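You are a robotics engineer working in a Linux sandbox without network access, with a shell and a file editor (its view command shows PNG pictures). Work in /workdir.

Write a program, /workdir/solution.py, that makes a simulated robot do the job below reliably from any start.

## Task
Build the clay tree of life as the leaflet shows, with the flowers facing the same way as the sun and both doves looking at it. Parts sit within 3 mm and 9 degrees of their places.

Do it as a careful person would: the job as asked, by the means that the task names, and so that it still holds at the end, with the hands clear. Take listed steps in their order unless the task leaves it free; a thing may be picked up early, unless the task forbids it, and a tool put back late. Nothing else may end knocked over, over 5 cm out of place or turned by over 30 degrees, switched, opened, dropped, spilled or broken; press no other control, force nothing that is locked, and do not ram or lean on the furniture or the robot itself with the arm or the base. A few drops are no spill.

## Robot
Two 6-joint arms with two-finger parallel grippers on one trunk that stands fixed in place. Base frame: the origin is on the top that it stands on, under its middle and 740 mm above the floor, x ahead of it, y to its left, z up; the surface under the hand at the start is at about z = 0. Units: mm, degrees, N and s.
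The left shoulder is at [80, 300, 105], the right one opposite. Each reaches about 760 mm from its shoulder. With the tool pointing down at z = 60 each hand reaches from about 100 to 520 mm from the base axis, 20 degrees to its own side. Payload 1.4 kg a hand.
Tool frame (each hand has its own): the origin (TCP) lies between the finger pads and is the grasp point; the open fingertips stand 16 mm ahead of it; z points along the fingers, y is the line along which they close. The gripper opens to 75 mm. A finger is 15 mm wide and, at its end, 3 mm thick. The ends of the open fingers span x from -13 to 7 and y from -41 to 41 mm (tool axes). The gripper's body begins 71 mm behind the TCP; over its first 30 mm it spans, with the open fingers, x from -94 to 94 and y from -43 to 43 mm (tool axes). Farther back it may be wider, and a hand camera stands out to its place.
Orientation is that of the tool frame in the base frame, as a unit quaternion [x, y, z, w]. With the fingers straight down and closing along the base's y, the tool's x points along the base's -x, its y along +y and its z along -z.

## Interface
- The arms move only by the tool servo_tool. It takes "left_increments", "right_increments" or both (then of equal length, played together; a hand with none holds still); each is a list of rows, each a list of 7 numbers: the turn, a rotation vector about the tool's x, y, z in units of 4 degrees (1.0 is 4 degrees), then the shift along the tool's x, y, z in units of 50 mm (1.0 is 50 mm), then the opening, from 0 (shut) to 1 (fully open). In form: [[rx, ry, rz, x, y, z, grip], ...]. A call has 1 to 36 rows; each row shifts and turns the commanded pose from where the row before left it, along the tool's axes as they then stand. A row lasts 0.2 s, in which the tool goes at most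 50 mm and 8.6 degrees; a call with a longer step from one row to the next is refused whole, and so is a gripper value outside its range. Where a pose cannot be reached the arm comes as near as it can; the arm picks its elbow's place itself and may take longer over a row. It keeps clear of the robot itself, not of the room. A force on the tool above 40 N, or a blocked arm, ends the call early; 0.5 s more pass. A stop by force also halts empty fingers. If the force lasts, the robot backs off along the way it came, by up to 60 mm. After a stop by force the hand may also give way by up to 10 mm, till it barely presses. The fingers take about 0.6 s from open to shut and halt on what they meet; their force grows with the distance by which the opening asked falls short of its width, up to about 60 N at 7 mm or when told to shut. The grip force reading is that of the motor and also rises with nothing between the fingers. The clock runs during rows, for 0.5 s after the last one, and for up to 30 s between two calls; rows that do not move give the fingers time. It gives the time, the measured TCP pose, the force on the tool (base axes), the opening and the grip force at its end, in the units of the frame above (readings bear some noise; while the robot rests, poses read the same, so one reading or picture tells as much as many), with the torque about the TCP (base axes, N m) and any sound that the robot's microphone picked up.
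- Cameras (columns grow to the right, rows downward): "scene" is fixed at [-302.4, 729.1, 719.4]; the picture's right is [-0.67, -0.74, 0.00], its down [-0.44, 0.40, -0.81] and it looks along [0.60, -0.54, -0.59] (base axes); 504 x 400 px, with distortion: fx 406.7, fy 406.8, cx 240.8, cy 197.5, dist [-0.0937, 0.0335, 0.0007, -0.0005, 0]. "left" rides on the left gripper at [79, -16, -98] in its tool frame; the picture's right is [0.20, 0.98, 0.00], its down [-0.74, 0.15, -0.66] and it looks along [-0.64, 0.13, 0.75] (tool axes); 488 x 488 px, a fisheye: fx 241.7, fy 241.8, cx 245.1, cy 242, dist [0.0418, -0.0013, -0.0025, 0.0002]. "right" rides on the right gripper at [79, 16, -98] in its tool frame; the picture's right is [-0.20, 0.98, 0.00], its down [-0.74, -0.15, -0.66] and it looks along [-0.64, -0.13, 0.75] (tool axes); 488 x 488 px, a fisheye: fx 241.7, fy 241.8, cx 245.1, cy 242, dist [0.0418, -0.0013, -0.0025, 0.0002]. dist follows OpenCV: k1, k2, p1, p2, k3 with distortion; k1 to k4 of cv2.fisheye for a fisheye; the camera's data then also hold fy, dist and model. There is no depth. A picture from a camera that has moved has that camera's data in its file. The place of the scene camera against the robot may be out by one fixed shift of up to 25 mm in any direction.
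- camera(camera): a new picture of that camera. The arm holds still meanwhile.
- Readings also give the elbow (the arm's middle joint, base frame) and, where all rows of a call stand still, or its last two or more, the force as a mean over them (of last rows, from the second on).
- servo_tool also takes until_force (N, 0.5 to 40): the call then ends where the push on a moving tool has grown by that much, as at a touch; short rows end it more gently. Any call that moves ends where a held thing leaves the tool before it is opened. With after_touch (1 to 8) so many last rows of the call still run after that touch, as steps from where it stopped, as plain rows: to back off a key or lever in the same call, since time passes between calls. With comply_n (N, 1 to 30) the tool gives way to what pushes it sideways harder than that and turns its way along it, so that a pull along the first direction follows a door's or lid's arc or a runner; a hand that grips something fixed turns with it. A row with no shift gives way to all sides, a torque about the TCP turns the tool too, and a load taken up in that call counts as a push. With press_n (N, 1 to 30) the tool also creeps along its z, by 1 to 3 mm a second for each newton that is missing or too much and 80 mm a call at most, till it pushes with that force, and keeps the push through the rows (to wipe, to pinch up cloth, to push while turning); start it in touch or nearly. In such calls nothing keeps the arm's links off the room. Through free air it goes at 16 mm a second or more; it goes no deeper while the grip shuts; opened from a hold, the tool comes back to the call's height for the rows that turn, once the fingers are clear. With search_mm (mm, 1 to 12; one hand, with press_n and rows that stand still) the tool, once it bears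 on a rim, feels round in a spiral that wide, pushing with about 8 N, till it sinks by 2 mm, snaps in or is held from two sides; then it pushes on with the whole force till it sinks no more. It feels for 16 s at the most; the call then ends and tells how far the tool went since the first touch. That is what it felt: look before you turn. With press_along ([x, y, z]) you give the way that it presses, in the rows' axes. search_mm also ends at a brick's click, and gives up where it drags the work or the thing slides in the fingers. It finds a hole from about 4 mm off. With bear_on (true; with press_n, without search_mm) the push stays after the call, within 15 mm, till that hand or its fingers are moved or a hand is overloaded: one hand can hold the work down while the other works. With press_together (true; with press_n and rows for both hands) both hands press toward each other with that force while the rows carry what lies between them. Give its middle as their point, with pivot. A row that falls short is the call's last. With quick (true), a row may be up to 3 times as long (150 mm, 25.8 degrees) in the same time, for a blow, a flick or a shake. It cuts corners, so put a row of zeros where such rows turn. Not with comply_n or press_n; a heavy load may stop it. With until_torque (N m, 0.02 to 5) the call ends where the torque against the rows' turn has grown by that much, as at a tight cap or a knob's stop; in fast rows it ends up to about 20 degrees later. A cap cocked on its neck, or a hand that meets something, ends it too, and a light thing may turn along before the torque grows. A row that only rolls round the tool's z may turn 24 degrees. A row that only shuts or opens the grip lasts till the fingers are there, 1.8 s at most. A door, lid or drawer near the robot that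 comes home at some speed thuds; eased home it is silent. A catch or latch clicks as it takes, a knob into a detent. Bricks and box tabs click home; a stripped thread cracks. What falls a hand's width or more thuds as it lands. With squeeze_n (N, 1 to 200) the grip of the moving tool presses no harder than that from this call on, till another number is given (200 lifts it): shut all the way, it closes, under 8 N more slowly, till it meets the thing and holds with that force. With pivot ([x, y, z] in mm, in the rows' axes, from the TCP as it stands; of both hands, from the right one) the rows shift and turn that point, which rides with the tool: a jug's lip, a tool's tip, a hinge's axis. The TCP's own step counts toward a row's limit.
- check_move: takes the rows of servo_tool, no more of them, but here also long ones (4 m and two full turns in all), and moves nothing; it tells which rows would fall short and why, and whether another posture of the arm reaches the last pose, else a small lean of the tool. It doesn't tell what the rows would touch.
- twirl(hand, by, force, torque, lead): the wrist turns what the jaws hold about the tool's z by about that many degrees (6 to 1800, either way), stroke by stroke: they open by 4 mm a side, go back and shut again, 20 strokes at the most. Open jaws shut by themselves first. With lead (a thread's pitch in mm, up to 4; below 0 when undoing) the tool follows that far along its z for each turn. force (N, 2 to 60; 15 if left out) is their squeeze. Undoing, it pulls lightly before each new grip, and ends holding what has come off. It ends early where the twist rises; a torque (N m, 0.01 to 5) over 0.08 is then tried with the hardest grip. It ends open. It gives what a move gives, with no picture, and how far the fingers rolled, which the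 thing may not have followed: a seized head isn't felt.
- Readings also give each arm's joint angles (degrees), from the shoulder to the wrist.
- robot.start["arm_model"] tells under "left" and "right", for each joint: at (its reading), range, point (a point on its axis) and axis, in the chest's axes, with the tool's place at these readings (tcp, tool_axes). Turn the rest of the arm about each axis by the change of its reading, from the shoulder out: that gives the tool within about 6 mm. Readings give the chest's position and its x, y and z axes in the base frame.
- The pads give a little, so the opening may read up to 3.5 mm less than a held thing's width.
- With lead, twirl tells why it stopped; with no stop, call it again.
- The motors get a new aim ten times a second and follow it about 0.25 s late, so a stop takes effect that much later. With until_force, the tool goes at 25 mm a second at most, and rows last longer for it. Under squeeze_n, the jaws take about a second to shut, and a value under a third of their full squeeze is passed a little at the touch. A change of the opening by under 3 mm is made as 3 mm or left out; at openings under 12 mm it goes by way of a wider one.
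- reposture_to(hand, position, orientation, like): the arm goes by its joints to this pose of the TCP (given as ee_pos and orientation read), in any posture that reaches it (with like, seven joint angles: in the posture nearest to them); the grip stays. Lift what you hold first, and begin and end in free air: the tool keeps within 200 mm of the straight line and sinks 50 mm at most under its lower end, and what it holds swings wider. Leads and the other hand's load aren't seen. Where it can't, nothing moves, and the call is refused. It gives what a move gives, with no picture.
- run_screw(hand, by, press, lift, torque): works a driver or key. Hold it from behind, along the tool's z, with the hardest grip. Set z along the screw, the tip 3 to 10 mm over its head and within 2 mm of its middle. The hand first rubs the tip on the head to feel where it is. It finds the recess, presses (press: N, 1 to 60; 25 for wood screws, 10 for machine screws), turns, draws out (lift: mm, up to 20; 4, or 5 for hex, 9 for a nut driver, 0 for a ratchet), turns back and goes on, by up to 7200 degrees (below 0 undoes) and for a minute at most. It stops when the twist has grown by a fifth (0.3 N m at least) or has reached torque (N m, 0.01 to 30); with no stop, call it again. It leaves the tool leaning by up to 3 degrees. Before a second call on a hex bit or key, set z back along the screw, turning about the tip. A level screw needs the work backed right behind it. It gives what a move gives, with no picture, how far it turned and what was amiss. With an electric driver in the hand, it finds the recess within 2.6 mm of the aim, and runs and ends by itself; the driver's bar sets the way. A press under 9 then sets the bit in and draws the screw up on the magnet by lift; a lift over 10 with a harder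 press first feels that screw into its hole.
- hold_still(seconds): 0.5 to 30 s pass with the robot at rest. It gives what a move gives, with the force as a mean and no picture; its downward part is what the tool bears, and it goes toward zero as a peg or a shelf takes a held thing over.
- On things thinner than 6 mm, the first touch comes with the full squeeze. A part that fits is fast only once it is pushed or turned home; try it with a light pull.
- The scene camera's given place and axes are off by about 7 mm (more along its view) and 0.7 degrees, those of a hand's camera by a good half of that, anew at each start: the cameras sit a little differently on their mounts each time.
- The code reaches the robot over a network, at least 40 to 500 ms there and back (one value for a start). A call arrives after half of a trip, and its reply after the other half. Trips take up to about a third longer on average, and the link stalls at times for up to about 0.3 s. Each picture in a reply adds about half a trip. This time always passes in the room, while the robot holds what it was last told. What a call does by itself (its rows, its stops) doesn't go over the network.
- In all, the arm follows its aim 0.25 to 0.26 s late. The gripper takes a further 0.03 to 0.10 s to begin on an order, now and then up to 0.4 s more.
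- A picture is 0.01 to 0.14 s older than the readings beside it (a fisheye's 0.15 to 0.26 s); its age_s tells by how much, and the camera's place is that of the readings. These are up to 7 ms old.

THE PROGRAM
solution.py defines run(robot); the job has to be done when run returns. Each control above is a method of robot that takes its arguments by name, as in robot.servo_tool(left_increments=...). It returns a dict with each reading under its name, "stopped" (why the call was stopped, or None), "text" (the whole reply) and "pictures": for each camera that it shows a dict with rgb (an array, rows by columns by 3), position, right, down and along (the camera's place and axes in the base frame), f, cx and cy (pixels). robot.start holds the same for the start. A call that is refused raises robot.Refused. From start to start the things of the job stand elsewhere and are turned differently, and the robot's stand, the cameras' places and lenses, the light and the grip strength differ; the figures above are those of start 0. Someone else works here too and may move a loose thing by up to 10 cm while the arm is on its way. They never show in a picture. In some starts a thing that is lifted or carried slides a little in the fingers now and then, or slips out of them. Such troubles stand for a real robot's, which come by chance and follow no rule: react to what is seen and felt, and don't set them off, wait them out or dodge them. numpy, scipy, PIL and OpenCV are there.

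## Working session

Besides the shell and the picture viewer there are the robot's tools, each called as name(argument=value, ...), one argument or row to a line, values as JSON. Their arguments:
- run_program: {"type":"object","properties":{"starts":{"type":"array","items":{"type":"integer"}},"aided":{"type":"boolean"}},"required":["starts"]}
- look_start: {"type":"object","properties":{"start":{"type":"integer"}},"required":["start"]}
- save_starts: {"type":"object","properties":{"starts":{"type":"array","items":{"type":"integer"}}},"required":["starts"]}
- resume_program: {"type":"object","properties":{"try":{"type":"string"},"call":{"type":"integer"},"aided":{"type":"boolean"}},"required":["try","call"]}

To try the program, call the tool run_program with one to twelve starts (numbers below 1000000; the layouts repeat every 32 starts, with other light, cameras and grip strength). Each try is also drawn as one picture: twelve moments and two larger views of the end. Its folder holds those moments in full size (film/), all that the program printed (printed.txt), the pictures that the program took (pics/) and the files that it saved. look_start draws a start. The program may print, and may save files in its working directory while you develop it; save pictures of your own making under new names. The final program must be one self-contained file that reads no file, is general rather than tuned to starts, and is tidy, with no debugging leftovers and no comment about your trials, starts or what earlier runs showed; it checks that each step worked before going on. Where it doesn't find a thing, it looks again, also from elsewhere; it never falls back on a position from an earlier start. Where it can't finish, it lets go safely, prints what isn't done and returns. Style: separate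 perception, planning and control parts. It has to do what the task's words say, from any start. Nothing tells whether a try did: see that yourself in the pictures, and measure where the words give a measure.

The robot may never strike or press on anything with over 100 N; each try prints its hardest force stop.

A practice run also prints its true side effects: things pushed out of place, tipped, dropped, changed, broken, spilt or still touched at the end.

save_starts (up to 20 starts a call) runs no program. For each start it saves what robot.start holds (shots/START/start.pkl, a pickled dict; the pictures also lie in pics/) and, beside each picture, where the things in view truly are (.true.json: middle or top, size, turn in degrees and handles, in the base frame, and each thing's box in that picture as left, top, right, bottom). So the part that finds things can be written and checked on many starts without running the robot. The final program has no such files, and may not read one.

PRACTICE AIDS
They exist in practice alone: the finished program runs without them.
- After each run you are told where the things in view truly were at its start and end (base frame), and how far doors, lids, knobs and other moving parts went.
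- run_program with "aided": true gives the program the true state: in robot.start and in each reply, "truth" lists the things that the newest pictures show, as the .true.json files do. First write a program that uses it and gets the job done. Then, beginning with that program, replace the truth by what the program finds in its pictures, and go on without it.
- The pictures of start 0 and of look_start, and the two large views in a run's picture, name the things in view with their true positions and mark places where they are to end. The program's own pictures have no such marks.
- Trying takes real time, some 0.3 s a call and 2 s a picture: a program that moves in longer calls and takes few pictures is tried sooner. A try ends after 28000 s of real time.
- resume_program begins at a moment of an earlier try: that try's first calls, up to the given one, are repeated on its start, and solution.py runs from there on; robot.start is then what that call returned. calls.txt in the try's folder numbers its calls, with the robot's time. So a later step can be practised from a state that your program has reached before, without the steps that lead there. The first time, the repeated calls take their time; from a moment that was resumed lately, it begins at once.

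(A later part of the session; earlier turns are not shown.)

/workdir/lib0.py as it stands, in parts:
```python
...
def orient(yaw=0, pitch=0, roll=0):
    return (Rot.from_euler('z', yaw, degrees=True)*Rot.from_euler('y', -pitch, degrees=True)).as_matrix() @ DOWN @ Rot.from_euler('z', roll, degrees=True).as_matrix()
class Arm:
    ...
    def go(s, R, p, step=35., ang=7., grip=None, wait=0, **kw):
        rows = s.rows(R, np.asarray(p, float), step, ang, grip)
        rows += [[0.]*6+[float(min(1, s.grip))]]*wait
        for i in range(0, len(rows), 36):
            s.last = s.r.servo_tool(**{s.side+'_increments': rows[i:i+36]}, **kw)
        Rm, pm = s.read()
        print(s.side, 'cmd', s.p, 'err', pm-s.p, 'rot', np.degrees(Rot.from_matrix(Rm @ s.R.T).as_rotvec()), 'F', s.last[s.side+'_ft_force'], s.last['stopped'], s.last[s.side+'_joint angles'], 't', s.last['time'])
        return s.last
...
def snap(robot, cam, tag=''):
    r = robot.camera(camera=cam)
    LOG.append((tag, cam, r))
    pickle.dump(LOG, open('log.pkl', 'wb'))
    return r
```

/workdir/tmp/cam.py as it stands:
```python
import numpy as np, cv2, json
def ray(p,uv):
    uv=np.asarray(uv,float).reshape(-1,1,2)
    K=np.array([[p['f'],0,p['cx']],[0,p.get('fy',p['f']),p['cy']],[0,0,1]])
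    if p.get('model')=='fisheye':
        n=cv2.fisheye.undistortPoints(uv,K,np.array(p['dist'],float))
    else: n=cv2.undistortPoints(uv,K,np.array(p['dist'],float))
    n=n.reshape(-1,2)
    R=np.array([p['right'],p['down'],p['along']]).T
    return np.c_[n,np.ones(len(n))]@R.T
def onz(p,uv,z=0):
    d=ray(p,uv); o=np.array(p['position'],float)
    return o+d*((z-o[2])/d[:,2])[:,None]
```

run_program(
  starts=[1],
)

```text
start 1: the program ran to its end; ended at 27 s after 27 calls; force stops 0; side effects: none; picture: runs/004_start1/film.png
truly, at the start (base frame, mm): green bough middle [354.0, 370.0, 32.0], turned -94.0 degrees; teal bough middle [209.0, 310.0, 26.0], turned -94.0 degrees; sun crown middle [164.0, 456.0, 48.0], turned -94.0 degrees; orange bead middle [242.0, 494.0, 25.0], turned -94.0 degrees; orange bead middle [237.0, 422.0, 25.0], turned -94.0 degrees; candle middle [402.0, -159.0, 44.0], turned -90.0 degrees; candle middle [402.0, -303.0, 44.0], turned -90.0 degrees; pink flower middle [340.0, -303.0, 34.0], turned -90.0 degrees; pink flower middle [216.0, -159.0, 34.0], turned -90.0 degrees; red clay apple middle [340.0, -159.0, 31.0], turned -90.0 degrees; red clay apple middle [216.0, -303.0, 31.0], turned -90.0 degrees; yellow flower middle [278.0, -231.0, 34.0], turned -90.0 degrees; yellow flower middle [278.0, -159.0, 34.0], turned -90.0 degrees; blue flower middle [216.0, -231.0, 34.0], turned -90.0 degrees; blue flower middle [340.0, -231.0, 34.0], turned -90.0 degrees; white dove middle [402.0, -231.0, 32.0], turned -90.0 degrees
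truly, at the end (base frame, mm): green bough middle [354.0, 370.0, 32.0], turned -94.0 degrees; teal bough middle [209.0, 310.0, 26.0], turned -94.0 degrees; sun crown middle [164.0, 456.0, 48.0], turned -94.0 degrees; orange bead middle [242.0, 494.0, 25.0], turned -94.0 degrees; orange bead middle [237.0, 422.0, 25.0], turned -94.0 degrees; candle middle [402.0, -159.0, 44.0], turned -90.0 degrees; candle middle [402.0, -303.0, 44.0], turned -90.0 degrees; pink flower middle [340.0, -303.0, 34.0], turned -90.0 degrees; pink flower middle [216.0, -159.0, 34.0], turned -90.0 degrees; red clay apple middle [340.0, -159.0, 31.0], turned -90.0 degrees; red clay apple middle [216.0, -303.0, 31.0], turned -90.0 degrees; yellow flower middle [278.0, -231.0, 34.0], turned -90.0 degrees; yellow flower middle [278.0, -159.0, 34.0], turned -90.0 degrees; blue flower middle [216.0, -231.0, 34.0], turned -90.0 degrees; blue flower middle [340.0, -231.0, 34.0], turned -90.0 degrees; white dove middle [402.0, -231.0, 32.0], turned -90.0 degrees
rce: 0.1
left_joint angles: [0.7, 14.5, 0.0, 77.7, 87.7, 89.9, 0.4]
left_elbow: [145.9, 299.0, 361.1]
right_ee_pos: [398.7, -297.2, 131.1]
right_orientation: [0.003, 1.0, 0.003, 0.002]
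right_ft_force: [0.2, -0.1, 1.0]
right_moment: [0.01, 0.0, -0.02]
right_grip_width: 74.9
right_finger_force: 0.0
right_joint angles: [0.3, 24.8, 0.0, 72.8, 82.1, 89.7, 0.6]
right_elbow: [191.0, -299.2, 345.0]
left joints allow a turn about the tool's z of: [120.0, -120.0]
chest position: [-0.1, -0.0, 105.0]
chest axes: [[1.0, 0.0, 0.0], [0.0, 1.0, 0.0], [0.0, 0.0, 1.0]] []
left cmd [380. 300. 230.] err [-1.4  0.6 -0.6] rot [-0.3  0.2  0. ] F [0.4, 0.1, 1.3] None [-0.3, -22.1, 0.0, 110.1, 42.2, 89.6, 0.0] t 3.4
taken
left cmd [578.3 260.  249.6] err [-7.5  2.2 -1.5] rot [ 0.1  0.2 -0.3] F [-1.0, 0.6, 0.8] None [5.0, 42.7, 0.0, 21.1, 76.5, 93.1, 3.5] t 5.7
left cmd [578.3 370.  249.6] err [-3.4 -7.3  2.9] rot [ 0.4 -1.5  0.4] F [-2.1, 0.2, -0.1] None [-8.0, 45.0, 0.0, 16.4, 77.3, 85.3, -6.0] t 7.6
left cmd [578.3 480.  249.6] err [  -7.1 -100.5   -6.1] rot [0.3 0.1 0.2] F [1.5, 0.3, -1.7] None [-10.1, 46.0, 0.0, 16.0, 78.4, 83.9, -7.8] t 9.1
left cmd [578.3 580.  249.6] err [  -9.4 -189.8   -4.7] rot [ 0.3 -0.2  0.2] F [1.4, 0.7, -0.3] None [-11.6, 44.7, 0.0, 18.4, 77.3, 82.9, -8.9] t 10.4
left cmd [533.5 580.  183.2] err [  -6.2 -188.8   -0.5] rot [ 0.8 -1.9  0.3] F [-2.6, -0.4, -1.5] None [-12.9, 17.8, 0.0, 78.0, 43.0, 82.1, -9.9] t 12.3
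left cmd [533.5 480.  183.2] err [  -9.6 -190.4   -6.8] rot [ 0.3 -0.3 -0.5] F [0.2, -0.1, -0.7] None [1.6, 15.8, 0.0, 81.4, 42.6, 91.0, 0.6] t 14.2
left cmd [533.5 370.  183.2] err [  -7.5 -190.3   -3.3] rot [ 0.2 -1.  -0.5] F [-1.2, 0.4, -1.3] None [17.1, 20.3, 0.0, 74.6, 45.4, 101.0, 12.6] t 16.4
left cmd [533.5 260.  183.2] err [  -7.5 -189.5   -5.1] rot [ 0.1 -0.9 -0.3] F [2.4, -1.0, 1.3] None [30.4, 33.5, 0.0, 55.0, 54.9, 109.1, 23.6] t 18.7
left cmd [494.3 260.  125.1] err [  -8.7 -189.5   -7.4] rot [ 0.3 -0.4 -0.2] F [1.8, -1.1, 0.9] None [33.2, 23.5, 0.0, 83.4, 37.7, 110.9, 26.1] t 20.6
left cmd [494.3 370.  125.1] err [  -5.7 -188.4   -7.3] rot [ 0.3 -0.5  0.5] F [2.0, -0.7, 0.3] None [18.7, 12.5, 0.0, 98.6, 30.0, 102.5, 14.6] t 22.8
left cmd [494.3 480.  125.1] err [  -7.4 -189.8   -5.7] rot [ 0.2 -0.5  0.4] F [1.0, -0.2, 0.0] None [1.8, 7.6, 0.0, 104.3, 27.6, 91.6, 1.5] t 24.9
left cmd [494.3 580.  125.1] err [  -5.7 -187.4   -4.6] rot [ 0.4 -1.1  0.4] F [-1.7, -1.4, -0.2] None [-14.5, 10.1, 0.0, 101.4, 28.3, 81.0, -10.9] t 26.8
```

```bash
cd /workdir; ls runs/004_start1 runs/004_start1/pics; head -40 runs/004_start1/printed.txt; cat runs/004_start1/calls.txt | head; cat > tmp/mont.py <<'E'
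import sys, cv2, numpy as np
# mont.py out cols scale rot files...
out,cols,sc,rot=sys.argv[1],int(sys.argv[2]),float(sys.argv[3]),int(sys.argv[4])
ims=[]
for f in sys.argv[5:]:
    im=cv2.imread(f)
    if rot and 'scene' not in f: im=im[::-1,::-1]
    im=cv2.resize(im,(int(488*sc),int(488*sc)),interpolation=cv2.INTER_CUBIC if sc>1 else cv2.INTER_AREA)
    cv2.putText(im,f.split('/')[-1][:-4],(5,18),0,0.55,(0,255,255),2)
    ims.append(im)
while len(ims)%cols: ims.append(ims[0]*0)
cv2.imwrite(out,np.vstack([np.hstack(ims[i:i+cols]) for i in range(0,len(ims),cols)]))
E
python3 tmp/mont.py tmp/o.png 4 1 1 $(ls runs/004_start1/pics/*left.png | tail -12)
```

```text
runs/004_start1:
calls.txt
film
film.png
log.pkl
pics
printed.txt
solution.py

runs/004_start1/pics:
000_left.json
000_left.png
000_right.json
000_right.png
000_scene.json
000_scene.png
003_left.json
003_left.png
006_left.json
006_left.png
008_left.json
008_left.png
010_left.json
010_left.png
012_left.json
012_left.png
015_left.json
015_left.png
017_left.json
017_left.png
019_left.json
019_left.png
022_left.json
022_left.png
024_left.json
024_left.png
026_left.json
026_left.png
029_left.json
029_left.png
031_left.json
031_left.png
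left cmd [347.1 297.1 172.9] err [ 2.5 -1.  -2.4] rot [-0.1 -0.1 -0.3] F [1.4, -0.2, 0.6] None [0.7, 14.5, 0.0, 77.7, 87.7, 89.9, 0.4] t 1.1
time: 1.1
left_ee_pos: [349.6, 296.1, 170.5]
left_orientation: [0.003, 1.0, -0.001, 0.001]
left_ft_force: [1.4, -0.2, 0.6]
left_moment: [0.0, -0.03, 0.01]
left_grip_width: 74.9
left_finger_force: 0.1
left_joint angles: [0.7, 14.5, 0.0, 77.7, 87.7, 89.9, 0.4]
left_elbow: [145.9, 299.0, 361.1]
right_ee_pos: [398.7, -297.2, 131.1]
right_orientation: [0.003, 1.0, 0.003, 0.002]
right_ft_force: [0.2, -0.1, 1.0]
right_moment: [0.01, 0.0, -0.02]
right_grip_width: 74.9
right_finger_force: 0.0
right_joint angles: [0.3, 24.8, 0.0, 72.8, 82.1, 89.7, 0.6]
right_elbow: [191.0, -299.2, 345.0]
left joints allow a turn about the tool's z of: [120.0, -120.0]
chest position: [-0.1, -0.0, 105.0]
chest axes: [[1.0, 0.0, 0.0], [0.0, 1.0, 0.0], [0.0, 0.0, 1.0]] []
left cmd [380. 300. 230.] err [-1.4  0.6 -0.6] rot [-0.3  0.2  0. ] F [0.4, 0.1, 1.3] None [-0.3, -22.1, 0.0, 110.1, 42.2, 89.6, 0.0] t 3.4
taken
left cmd [578.3 260.  249.6] err [-7.5  2.2 -1.5] rot [ 0.1  0.2 -0.3] F [-1.0, 0.6, 0.8] None [5.0, 42.7, 0.0, 21.1, 76.5, 93.1, 3.5] t 5.7
left cmd [578.3 370.  249.6] err [-3.4 -7.3  2.9] rot [ 0.4 -1.5  0.4] F [-2.1, 0.2, -0.1] None [-8.0, 45.0, 0.0, 16.4, 77.3, 85.3, -6.0] t 7.6
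left cmd [578.3 480.  249.6] err [  -7.1 -100.5   -6.1] rot [0.3 0.1 0.2] F [1.5, 0.3, -1.7] None [-10.1, 46.0, 0.0, 16.0, 78.4, 83.9, -7.8] t 9.1
left cmd [578.3 580.  249.6] err [  -9.4 -189.8   -4.7] rot [ 0.3 -0.2  0.2] F [1.4, 0.7, -0.3] None [-11.6, 44.7, 0.0, 18.4, 77.3, 82.9, -8.9] t 10.4
left cmd [533.5 580.  183.2] err [  -6.2 -188.8   -0.5] rot [ 0.8 -1.9  0.3] F [-2.6, -0.4, -1.5] None [-12.9, 17.8, 0.0, 78.0, 43.0, 82.1, -9.9] t 12.3
left cmd [533.5 480.  183.2] err [  -9.6 -190.4   -6.8] rot [ 0.3 -0.3 -0.5] F [0.2, -0.1, -0.7] None [1.6, 15.8, 0.0, 81.4, 42.6, 91.0, 0.6] t 14.2
left cmd [533.5 370.  183.2] err [  -7.5 -190.3   -3.3] rot [ 0.2 -1.  -0.5] F [-1.2, 0.4, -1.3] None [17.1, 20.3, 0.0, 74.6, 45.4, 101.0, 12.6] t 16.4
left cmd [533.5 260.  183.2] err [  -7.5 -189.5   -5.1] rot [ 0.1 -0.9 -0.3] F [2.4, -1.0, 1.3] None [30.4, 33.5, 0.0, 55.0, 54.9, 109.1, 23.6] t 18.7
left cmd [494.3 260.  125.1] err [  -8.7 -189.5   -7.4] rot [ 0.3 -0.4 -0.2] F [1.8, -1.1, 0.9] None [33.2, 23.5, 0.0, 83.4, 37.7, 110.9, 26.1] t 20.6
left cmd [494.3 370.  125.1] err [  -5.7 -188.4   -7.3] rot [ 0.3 -0.5  0.5] F [2.0, -0.7, 0.3] None [18.7, 12.5, 0.0, 98.6, 30.0, 102.5, 14.6] t 22.8
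left cmd [494.3 480.  125.1] err [  -7.4 -189.8   -5.7] rot [ 0.2 -0.5  0.4] F [1.0, -0.2, 0.0] None [1.8, 7.6, 0.0, 104.3, 27.6, 91.6, 1.5] t 24.9
left cmd [494.3 580.  125.1] err [  -5.7 -187.4   -4.6] rot [ 0.4 -1.1  0.4] F [-1.7, -1.4, -0.2] None [-14.5, 10.1, 0.0, 101.4, 28.3, 81.0, -10.9] t 26.8
1 1.1 s servo_tool
2 3.4 s servo_tool
3 3.7 s camera
4 5.7 s servo_tool
5 6.0 s camera
6 7.6 s servo_tool
7 8.0 s camera
8 9.1 s servo_tool
9 9.4 s camera
10 10.4 s servo_tool
```

View /workdir/tmp/o.png

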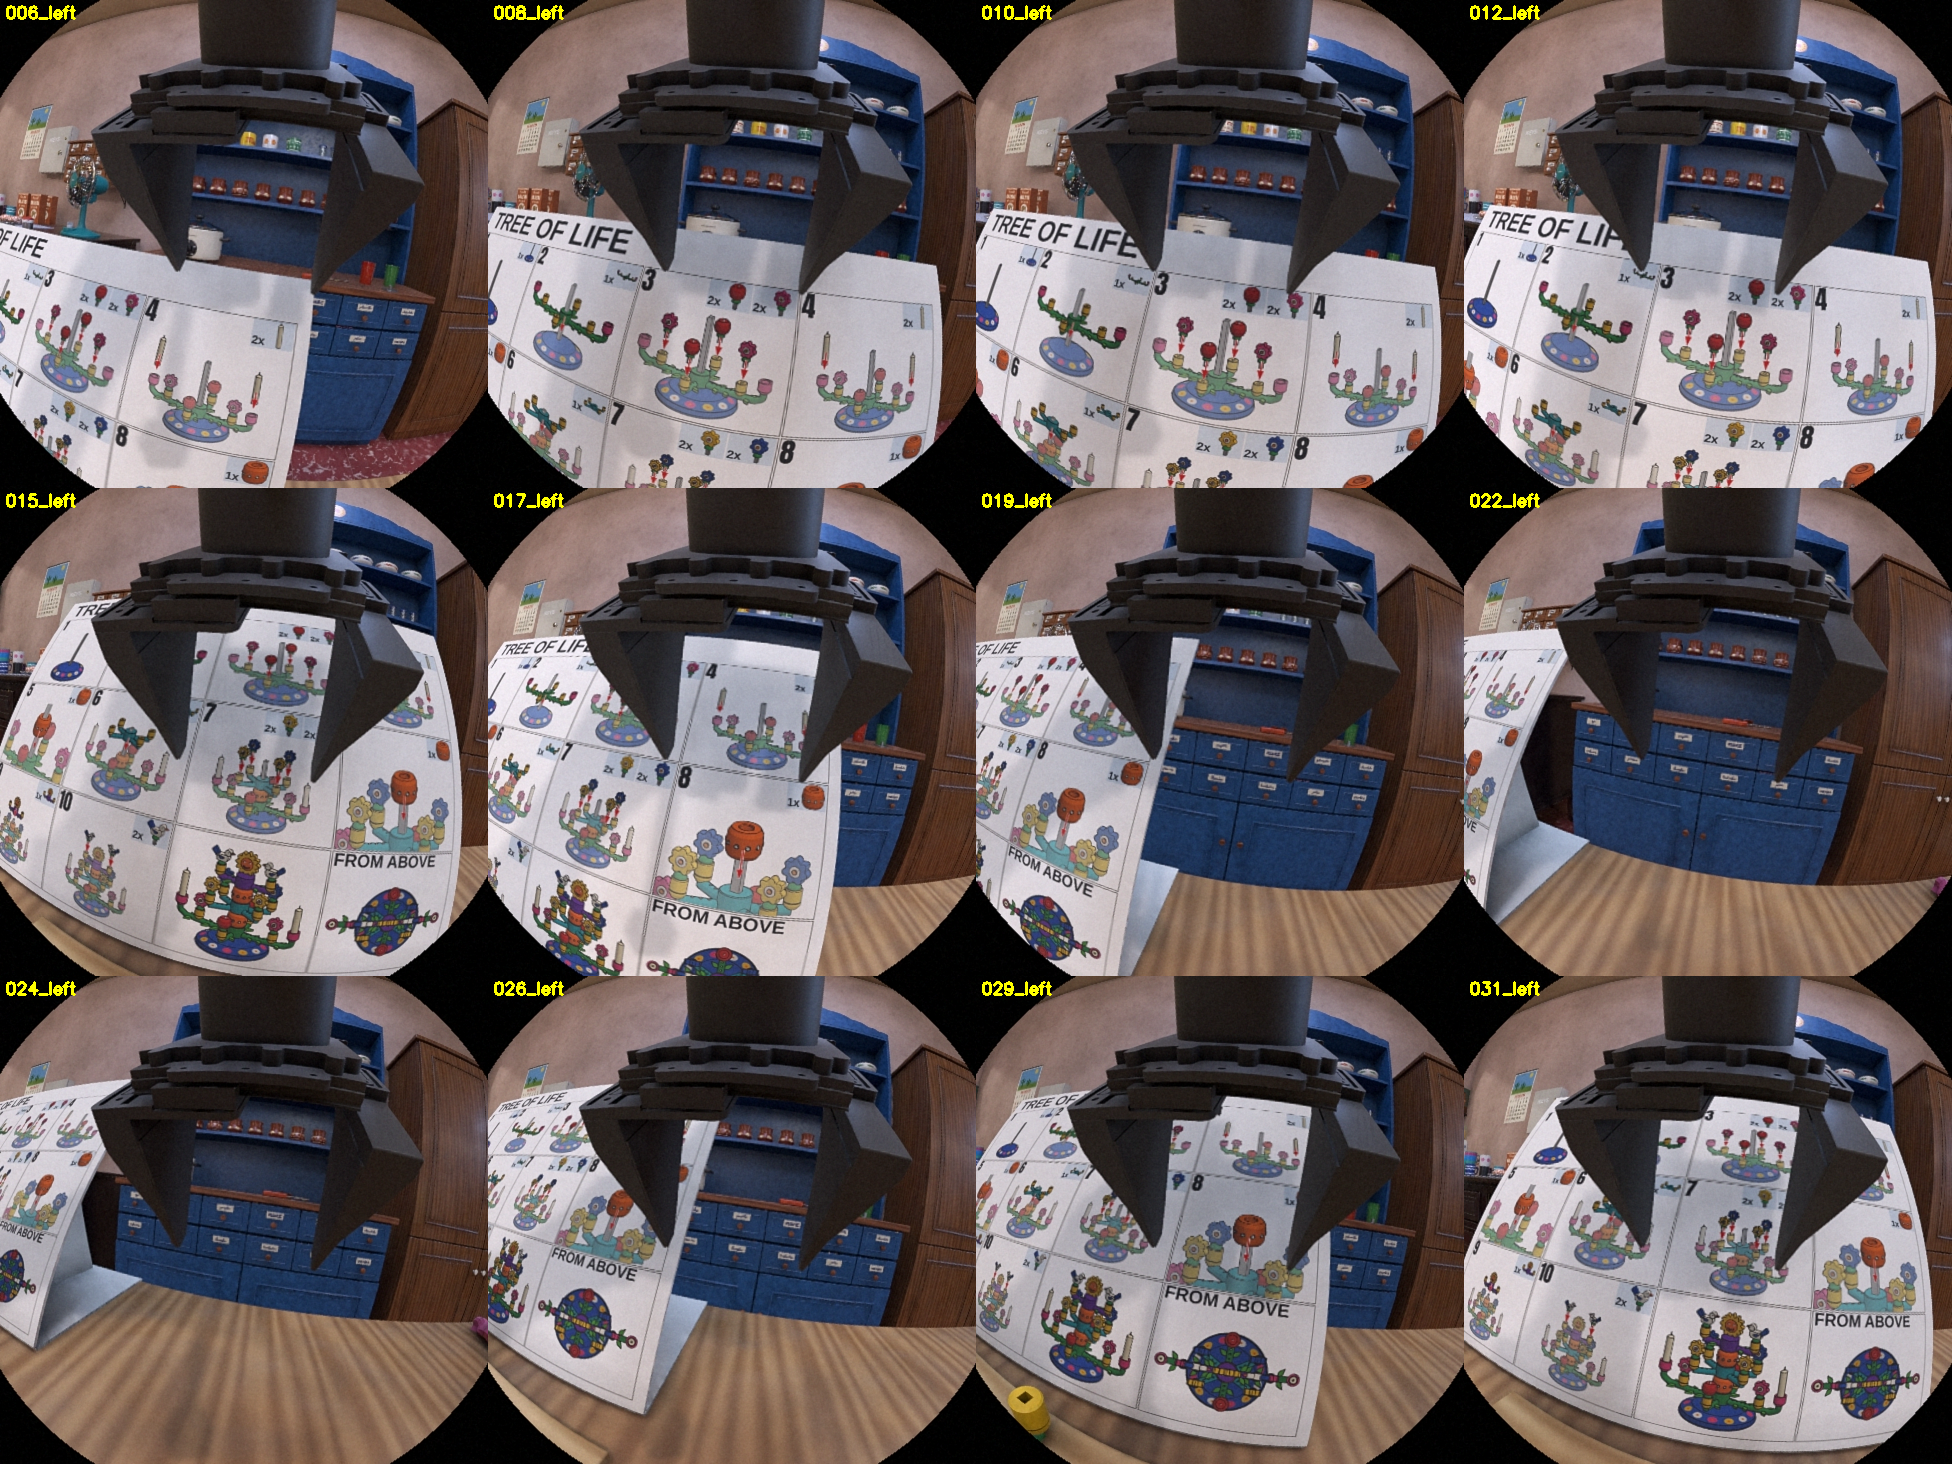

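```bash
cd /workdir; cat lib0.py > solution.py; cat >> solution.py <<'E'
def run(robot):
    L = Arm(robot, 'left')
    L.go(orient(0, 30), [380, 300, 200])
    n = np.array([-0.83, 0, 0.56]); u = np.array([0.56, 0, 0.83])
    for h, ys in ((215, (280, 380, 480, 560)), (130, (580, 480, 380, 270)), (50, (270, 380, 480, 580))):
        for y in ys:
            c = np.array([477, y, 0]) + u*h
            R = orient((y-300)*0.06, 50)
            tgt = c + n*42 + u*(35 if h > 200 else 45)
            L.go(R, tgt, wait=1)
            snap(robot, 'left')
    L.go(orient(0, 20), [350, 400, 190])
    for p, yaw in (([420, 370, 130], 0), ([280, 310, 110], 0), ([230, 456, 140], 0), ([300, 460, 110], 0)):
        L.go(orient(yaw, 0), p, wait=1)
        snap(robot, 'left')
    L.go(orient(0, 0), [300, 400, 160])
    A = Arm(robot, 'right')
    for p in ([400, -230, 140], [330, -230, 130], [270, -230, 110], [220, -230, 110], [180, -230, 110]):
        A.go(orient(0, 0), p, wait=1)
        snap(robot, 'right')
    A.go(orient(30, 20), [250, -150, 220], wait=1)
    snap(robot, 'right')
    A.go(orient(60, 30), [230, 0, 220], wait=1)
    snap(robot, 'right')
    A.go(orient(60, 30), [250, 90, 220], wait=1)
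    snap(robot, 'right')
    A.go(orient(60, 30), [200, 20, 120], wait=1)
    snap(robot, 'right')
E
```

```text
(no output)
```

run_program(
  starts=[1],
)

```text
start 1: the program ran to its end; ended at 56 s after 53 calls; force stops 0; side effects: none; picture: runs/005_start1/film.png
truly, at the start (base frame, mm): green bough middle [354.0, 370.0, 32.0], turned -94.0 degrees; teal bough middle [209.0, 310.0, 26.0], turned -94.0 degrees; sun crown middle [164.0, 456.0, 48.0], turned -94.0 degrees; orange bead middle [242.0, 494.0, 25.0], turned -94.0 degrees; orange bead middle [237.0, 422.0, 25.0], turned -94.0 degrees; candle middle [402.0, -159.0, 44.0], turned -90.0 degrees; candle middle [402.0, -303.0, 44.0], turned -90.0 degrees; pink flower middle [340.0, -303.0, 34.0], turned -90.0 degrees; pink flower middle [216.0, -159.0, 34.0], turned -90.0 degrees; red clay apple middle [340.0, -159.0, 31.0], turned -90.0 degrees; red clay apple middle [216.0, -303.0, 31.0], turned -90.0 degrees; yellow flower middle [278.0, -231.0, 34.0], turned -90.0 degrees; yellow flower middle [278.0, -159.0, 34.0], turned -90.0 degrees; blue flower middle [216.0, -231.0, 34.0], turned -90.0 degrees; blue flower middle [340.0, -231.0, 34.0], turned -90.0 degrees; white dove middle [402.0, -231.0, 32.0], turned -90.0 degrees
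truly, at the end (base frame, mm): green bough middle [354.0, 370.0, 32.0], turned -94.0 degrees; teal bough middle [209.0, 310.0, 26.0], turned -94.0 degrees; sun crown middle [164.0, 456.0, 48.0], turned -94.0 degrees; orange bead middle [242.0, 494.0, 25.0], turned -94.0 degrees; orange bead middle [237.0, 422.0, 25.0], turned -94.0 degrees; candle middle [402.0, -159.0, 44.0], turned -90.0 degrees; candle middle [402.0, -303.0, 44.0], turned -90.0 degrees; pink flower middle [340.0, -303.0, 34.0], turned -90.0 degrees; pink flower middle [216.0, -159.0, 34.0], turned -90.0 degrees; red clay apple middle [340.0, -159.0, 31.0], turned -90.0 degrees; red clay apple middle [216.0, -303.0, 31.0], turned -90.0 degrees; yellow flower middle [278.0, -159.0, 34.0], turned -90.0 degrees; blue flower middle [216.0, -231.0, 34.0], turned -90.0 degrees; blue flower middle [340.0, -231.0, 34.0], turned -90.0 degrees; white dove middle [402.0, -231.0, 32.0], turned -90.0 degrees; blue clay foot middle [220.0, 90.0, 85.0], turned -90.0 degrees
] None [-12.0, 5.5, 0.0, 115.7, 8.9, 84.7, -4.3] t 21.7
left cmd [495.3 480.  102.4] err [ 0.6 -0.1  1.2] rot [ 0.3 -0.   0.3] F [-0.6, -0.3, 0.1] None [-25.4, 12.3, 0.0, 107.7, 10.8, 79.2, -9.4] t 23.6
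left cmd [495.3 580.  102.4] err [-1.3 -1.4  0.7] rot [ 0.1 -0.1  0.4] F [-1.2, -0.9, -0.5] None [-36.3, 22.2, 0.0, 94.6, 14.7, 75.5, -12.7] t 25.5
left cmd [350. 400. 190.] err [ 0.4 -1.7 -1.6] rot [ 0.1 -0.3 -0.3] F [-0.8, -0.1, -1.1] None [-19.7, 0.4, 0.0, 89.4, 71.0, 83.3, -18.9] t 28.4
left cmd [420. 370. 130.] err [ 0.7 -1.7  1.2] rot [-0.5 -0.1 -0.3] F [-1.7, 0.4, -0.2] None [-9.7, 32.5, 0.0, 61.3, 86.2, 89.6, -10.1] t 30.0
left cmd [280. 310. 110.] err [0.5 0.3 0.2] rot [-0.5  0.2 -0.3] F [1.6, -0.4, 1.2] None [-2.4, -1.3, 0.0, 109.3, 72.2, 89.5, -2.9] t 32.3
left cmd [230. 456. 140.] err [-0.9  2.8  0.4] rot [ 0.3 -0.   0.1] F [-0.7, -0.4, -1.0] None [-36.5, -1.5, 0.0, 102.6, 78.7, 90.2, -36.4] t 34.6
left cmd [300. 460. 110.] err [-2.4 -0.5  0. ] rot [-0.1  0.3 -0.5] F [-1.8, -0.6, -0.5] None [-29.4, 11.6, 0.0, 95.3, 73.5, 90.1, -29.9] t 36.5
left cmd [300. 400. 160.] err [-0.4 -0.1 -1.4] rot [-0.2  0.1 -0.3] F [0.8, 1.3, 0.3] None [-19.4, 6.7, 0.0, 89.8, 83.6, 89.9, -19.9] t 38.3
right cmd [ 400. -230.  140.] err [ 2.1  0.6 -1.3] rot [ 0.2 -0.1  0.1] F [-2.6, -0.3, -0.9] None [10.3, 27.8, 0.0, 66.7, 85.4, 89.8, 10.1] t 39.6
right cmd [ 330. -230.  130.] err [-0.8 -0.7 -2.2] rot [0.1 0.5 0.1] F [1.7, 0.6, 0.5] None [12.4, 11.0, 0.0, 91.9, 77.5, 89.8, 12.3] t 41.6
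right cmd [ 270. -230.  110.] err [-1.2  1.  -2. ] rot [0.1 0.5 0.1] F [1.5, -0.3, 0.7] None [15.5, -1.5, 0.0, 110.0, 72.0, 89.7, 15.4] t 43.3
right cmd [ 220. -230.  110.] err [ 0.4  1.  -1.3] rot [0.3 0.2 0.1] F [1.2, 0.7, 0.8] None [18.9, -12.0, 0.0, 119.0, 73.1, 89.7, 18.8] t 45.1
right cmd [ 180. -230.  110.] err [ 1.2  0.9 -1.3] rot [0.3 0.3 0.1] F [1.2, -0.7, 0.5] None [22.9, -20.4, 0.0, 125.0, 75.5, 89.6, 22.8] t 46.8
right cmd [ 250. -150.  220.] err [-0.1 -0.5 -0.9] rot [ 0.3  0.1 -0.2] F [-1.1, -0.7, -0.9] None [38.7, -11.4, 0.0, 92.8, 78.7, 92.8, 8.4] t 49.4
right cmd [230.  -0. 220.] err [-0.9 -2.1 -3.1] rot [-0.4  0.1 -0.5] F [-1.7, -1.3, -1.4] None [60.6, 0.5, 0.0, 85.2, 64.7, 90.7, 1.0] t 51.7
right cmd [250.  90. 220.] err [ 0.7 -0.6 -0.5] rot [ 0.2 -0.   0.2] F [-0.2, -2.5, -1.9] None [64.4, 22.1, 0.0, 58.3, 69.5, 92.1, 3.6] t 53.6
right cmd [200.  20. 120.] err [ 0.7 -0.1 -0.7] rot [-0.4  0.1  0.2] F [0.4, 1.5, 0.5] None [67.2, -0.4, 0.0, 108.4, 42.6, 93.5, 6.0] t 55.8
```

```bash
cd /workdir; cat > tmp/rect.py <<'E'
import sys,pickle; sys.path.insert(0,'tmp')
from cam import *
def proj(p,X):
    R=np.array([p['right'],p['down'],p['along']])
    c=(X-np.array(p['position']))@R.T
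    r=np.hypot(c[...,0],c[...,1]); th=np.arctan2(r,c[...,2]); k=p['dist']
    td=th*(1+k[0]*th**2+k[1]*th**4+k[2]*th**6+k[3]*th**8)
    return np.stack([p['cx']+p['f']*td*c[...,0]/r,p['cy']+p['fy']*td*c[...,1]/r],-1)
if __name__=='__main__':
    LOG=pickle.load(open('runs/005_start1/log.pkl','rb'))
    u=np.array([0.56,0,0.83])
    ims={}
    i=0
    for row,(h, ys) in enumerate(((200, (270, 375, 480, 585)), (115, (585, 480, 375, 270)), (40, (270, 375, 480, 585)))):
        for y in ys:
            p=LOG[i][2]['pictures']['left']; i+=1
            a,b=np.meshgrid(np.linspace(65,-65,500),np.linspace(60,-60,460))
            X=np.array([477,y,0])+u*(h+b)[...,None]+np.array([0,1,0])*a[...,None]
            uv=proj(p,X).astype(np.float32)
            ims[row,y]=cv2.remap(p['rgb'][:,:,::-1],uv[...,0],uv[...,1],cv2.INTER_CUBIC)
    cv2.imwrite('tmp/o.png',np.vstack([np.hstack([ims[r,y] for y in (585,480,375,270)]) for r in range(3)]))
E
python3 tmp/rect.py; python3 tmp/mont.py tmp/o2.png 4 1 1 $(ls runs/005_start1/pics/*.png | tail -13| head -12)
```

```text
(no output)
```

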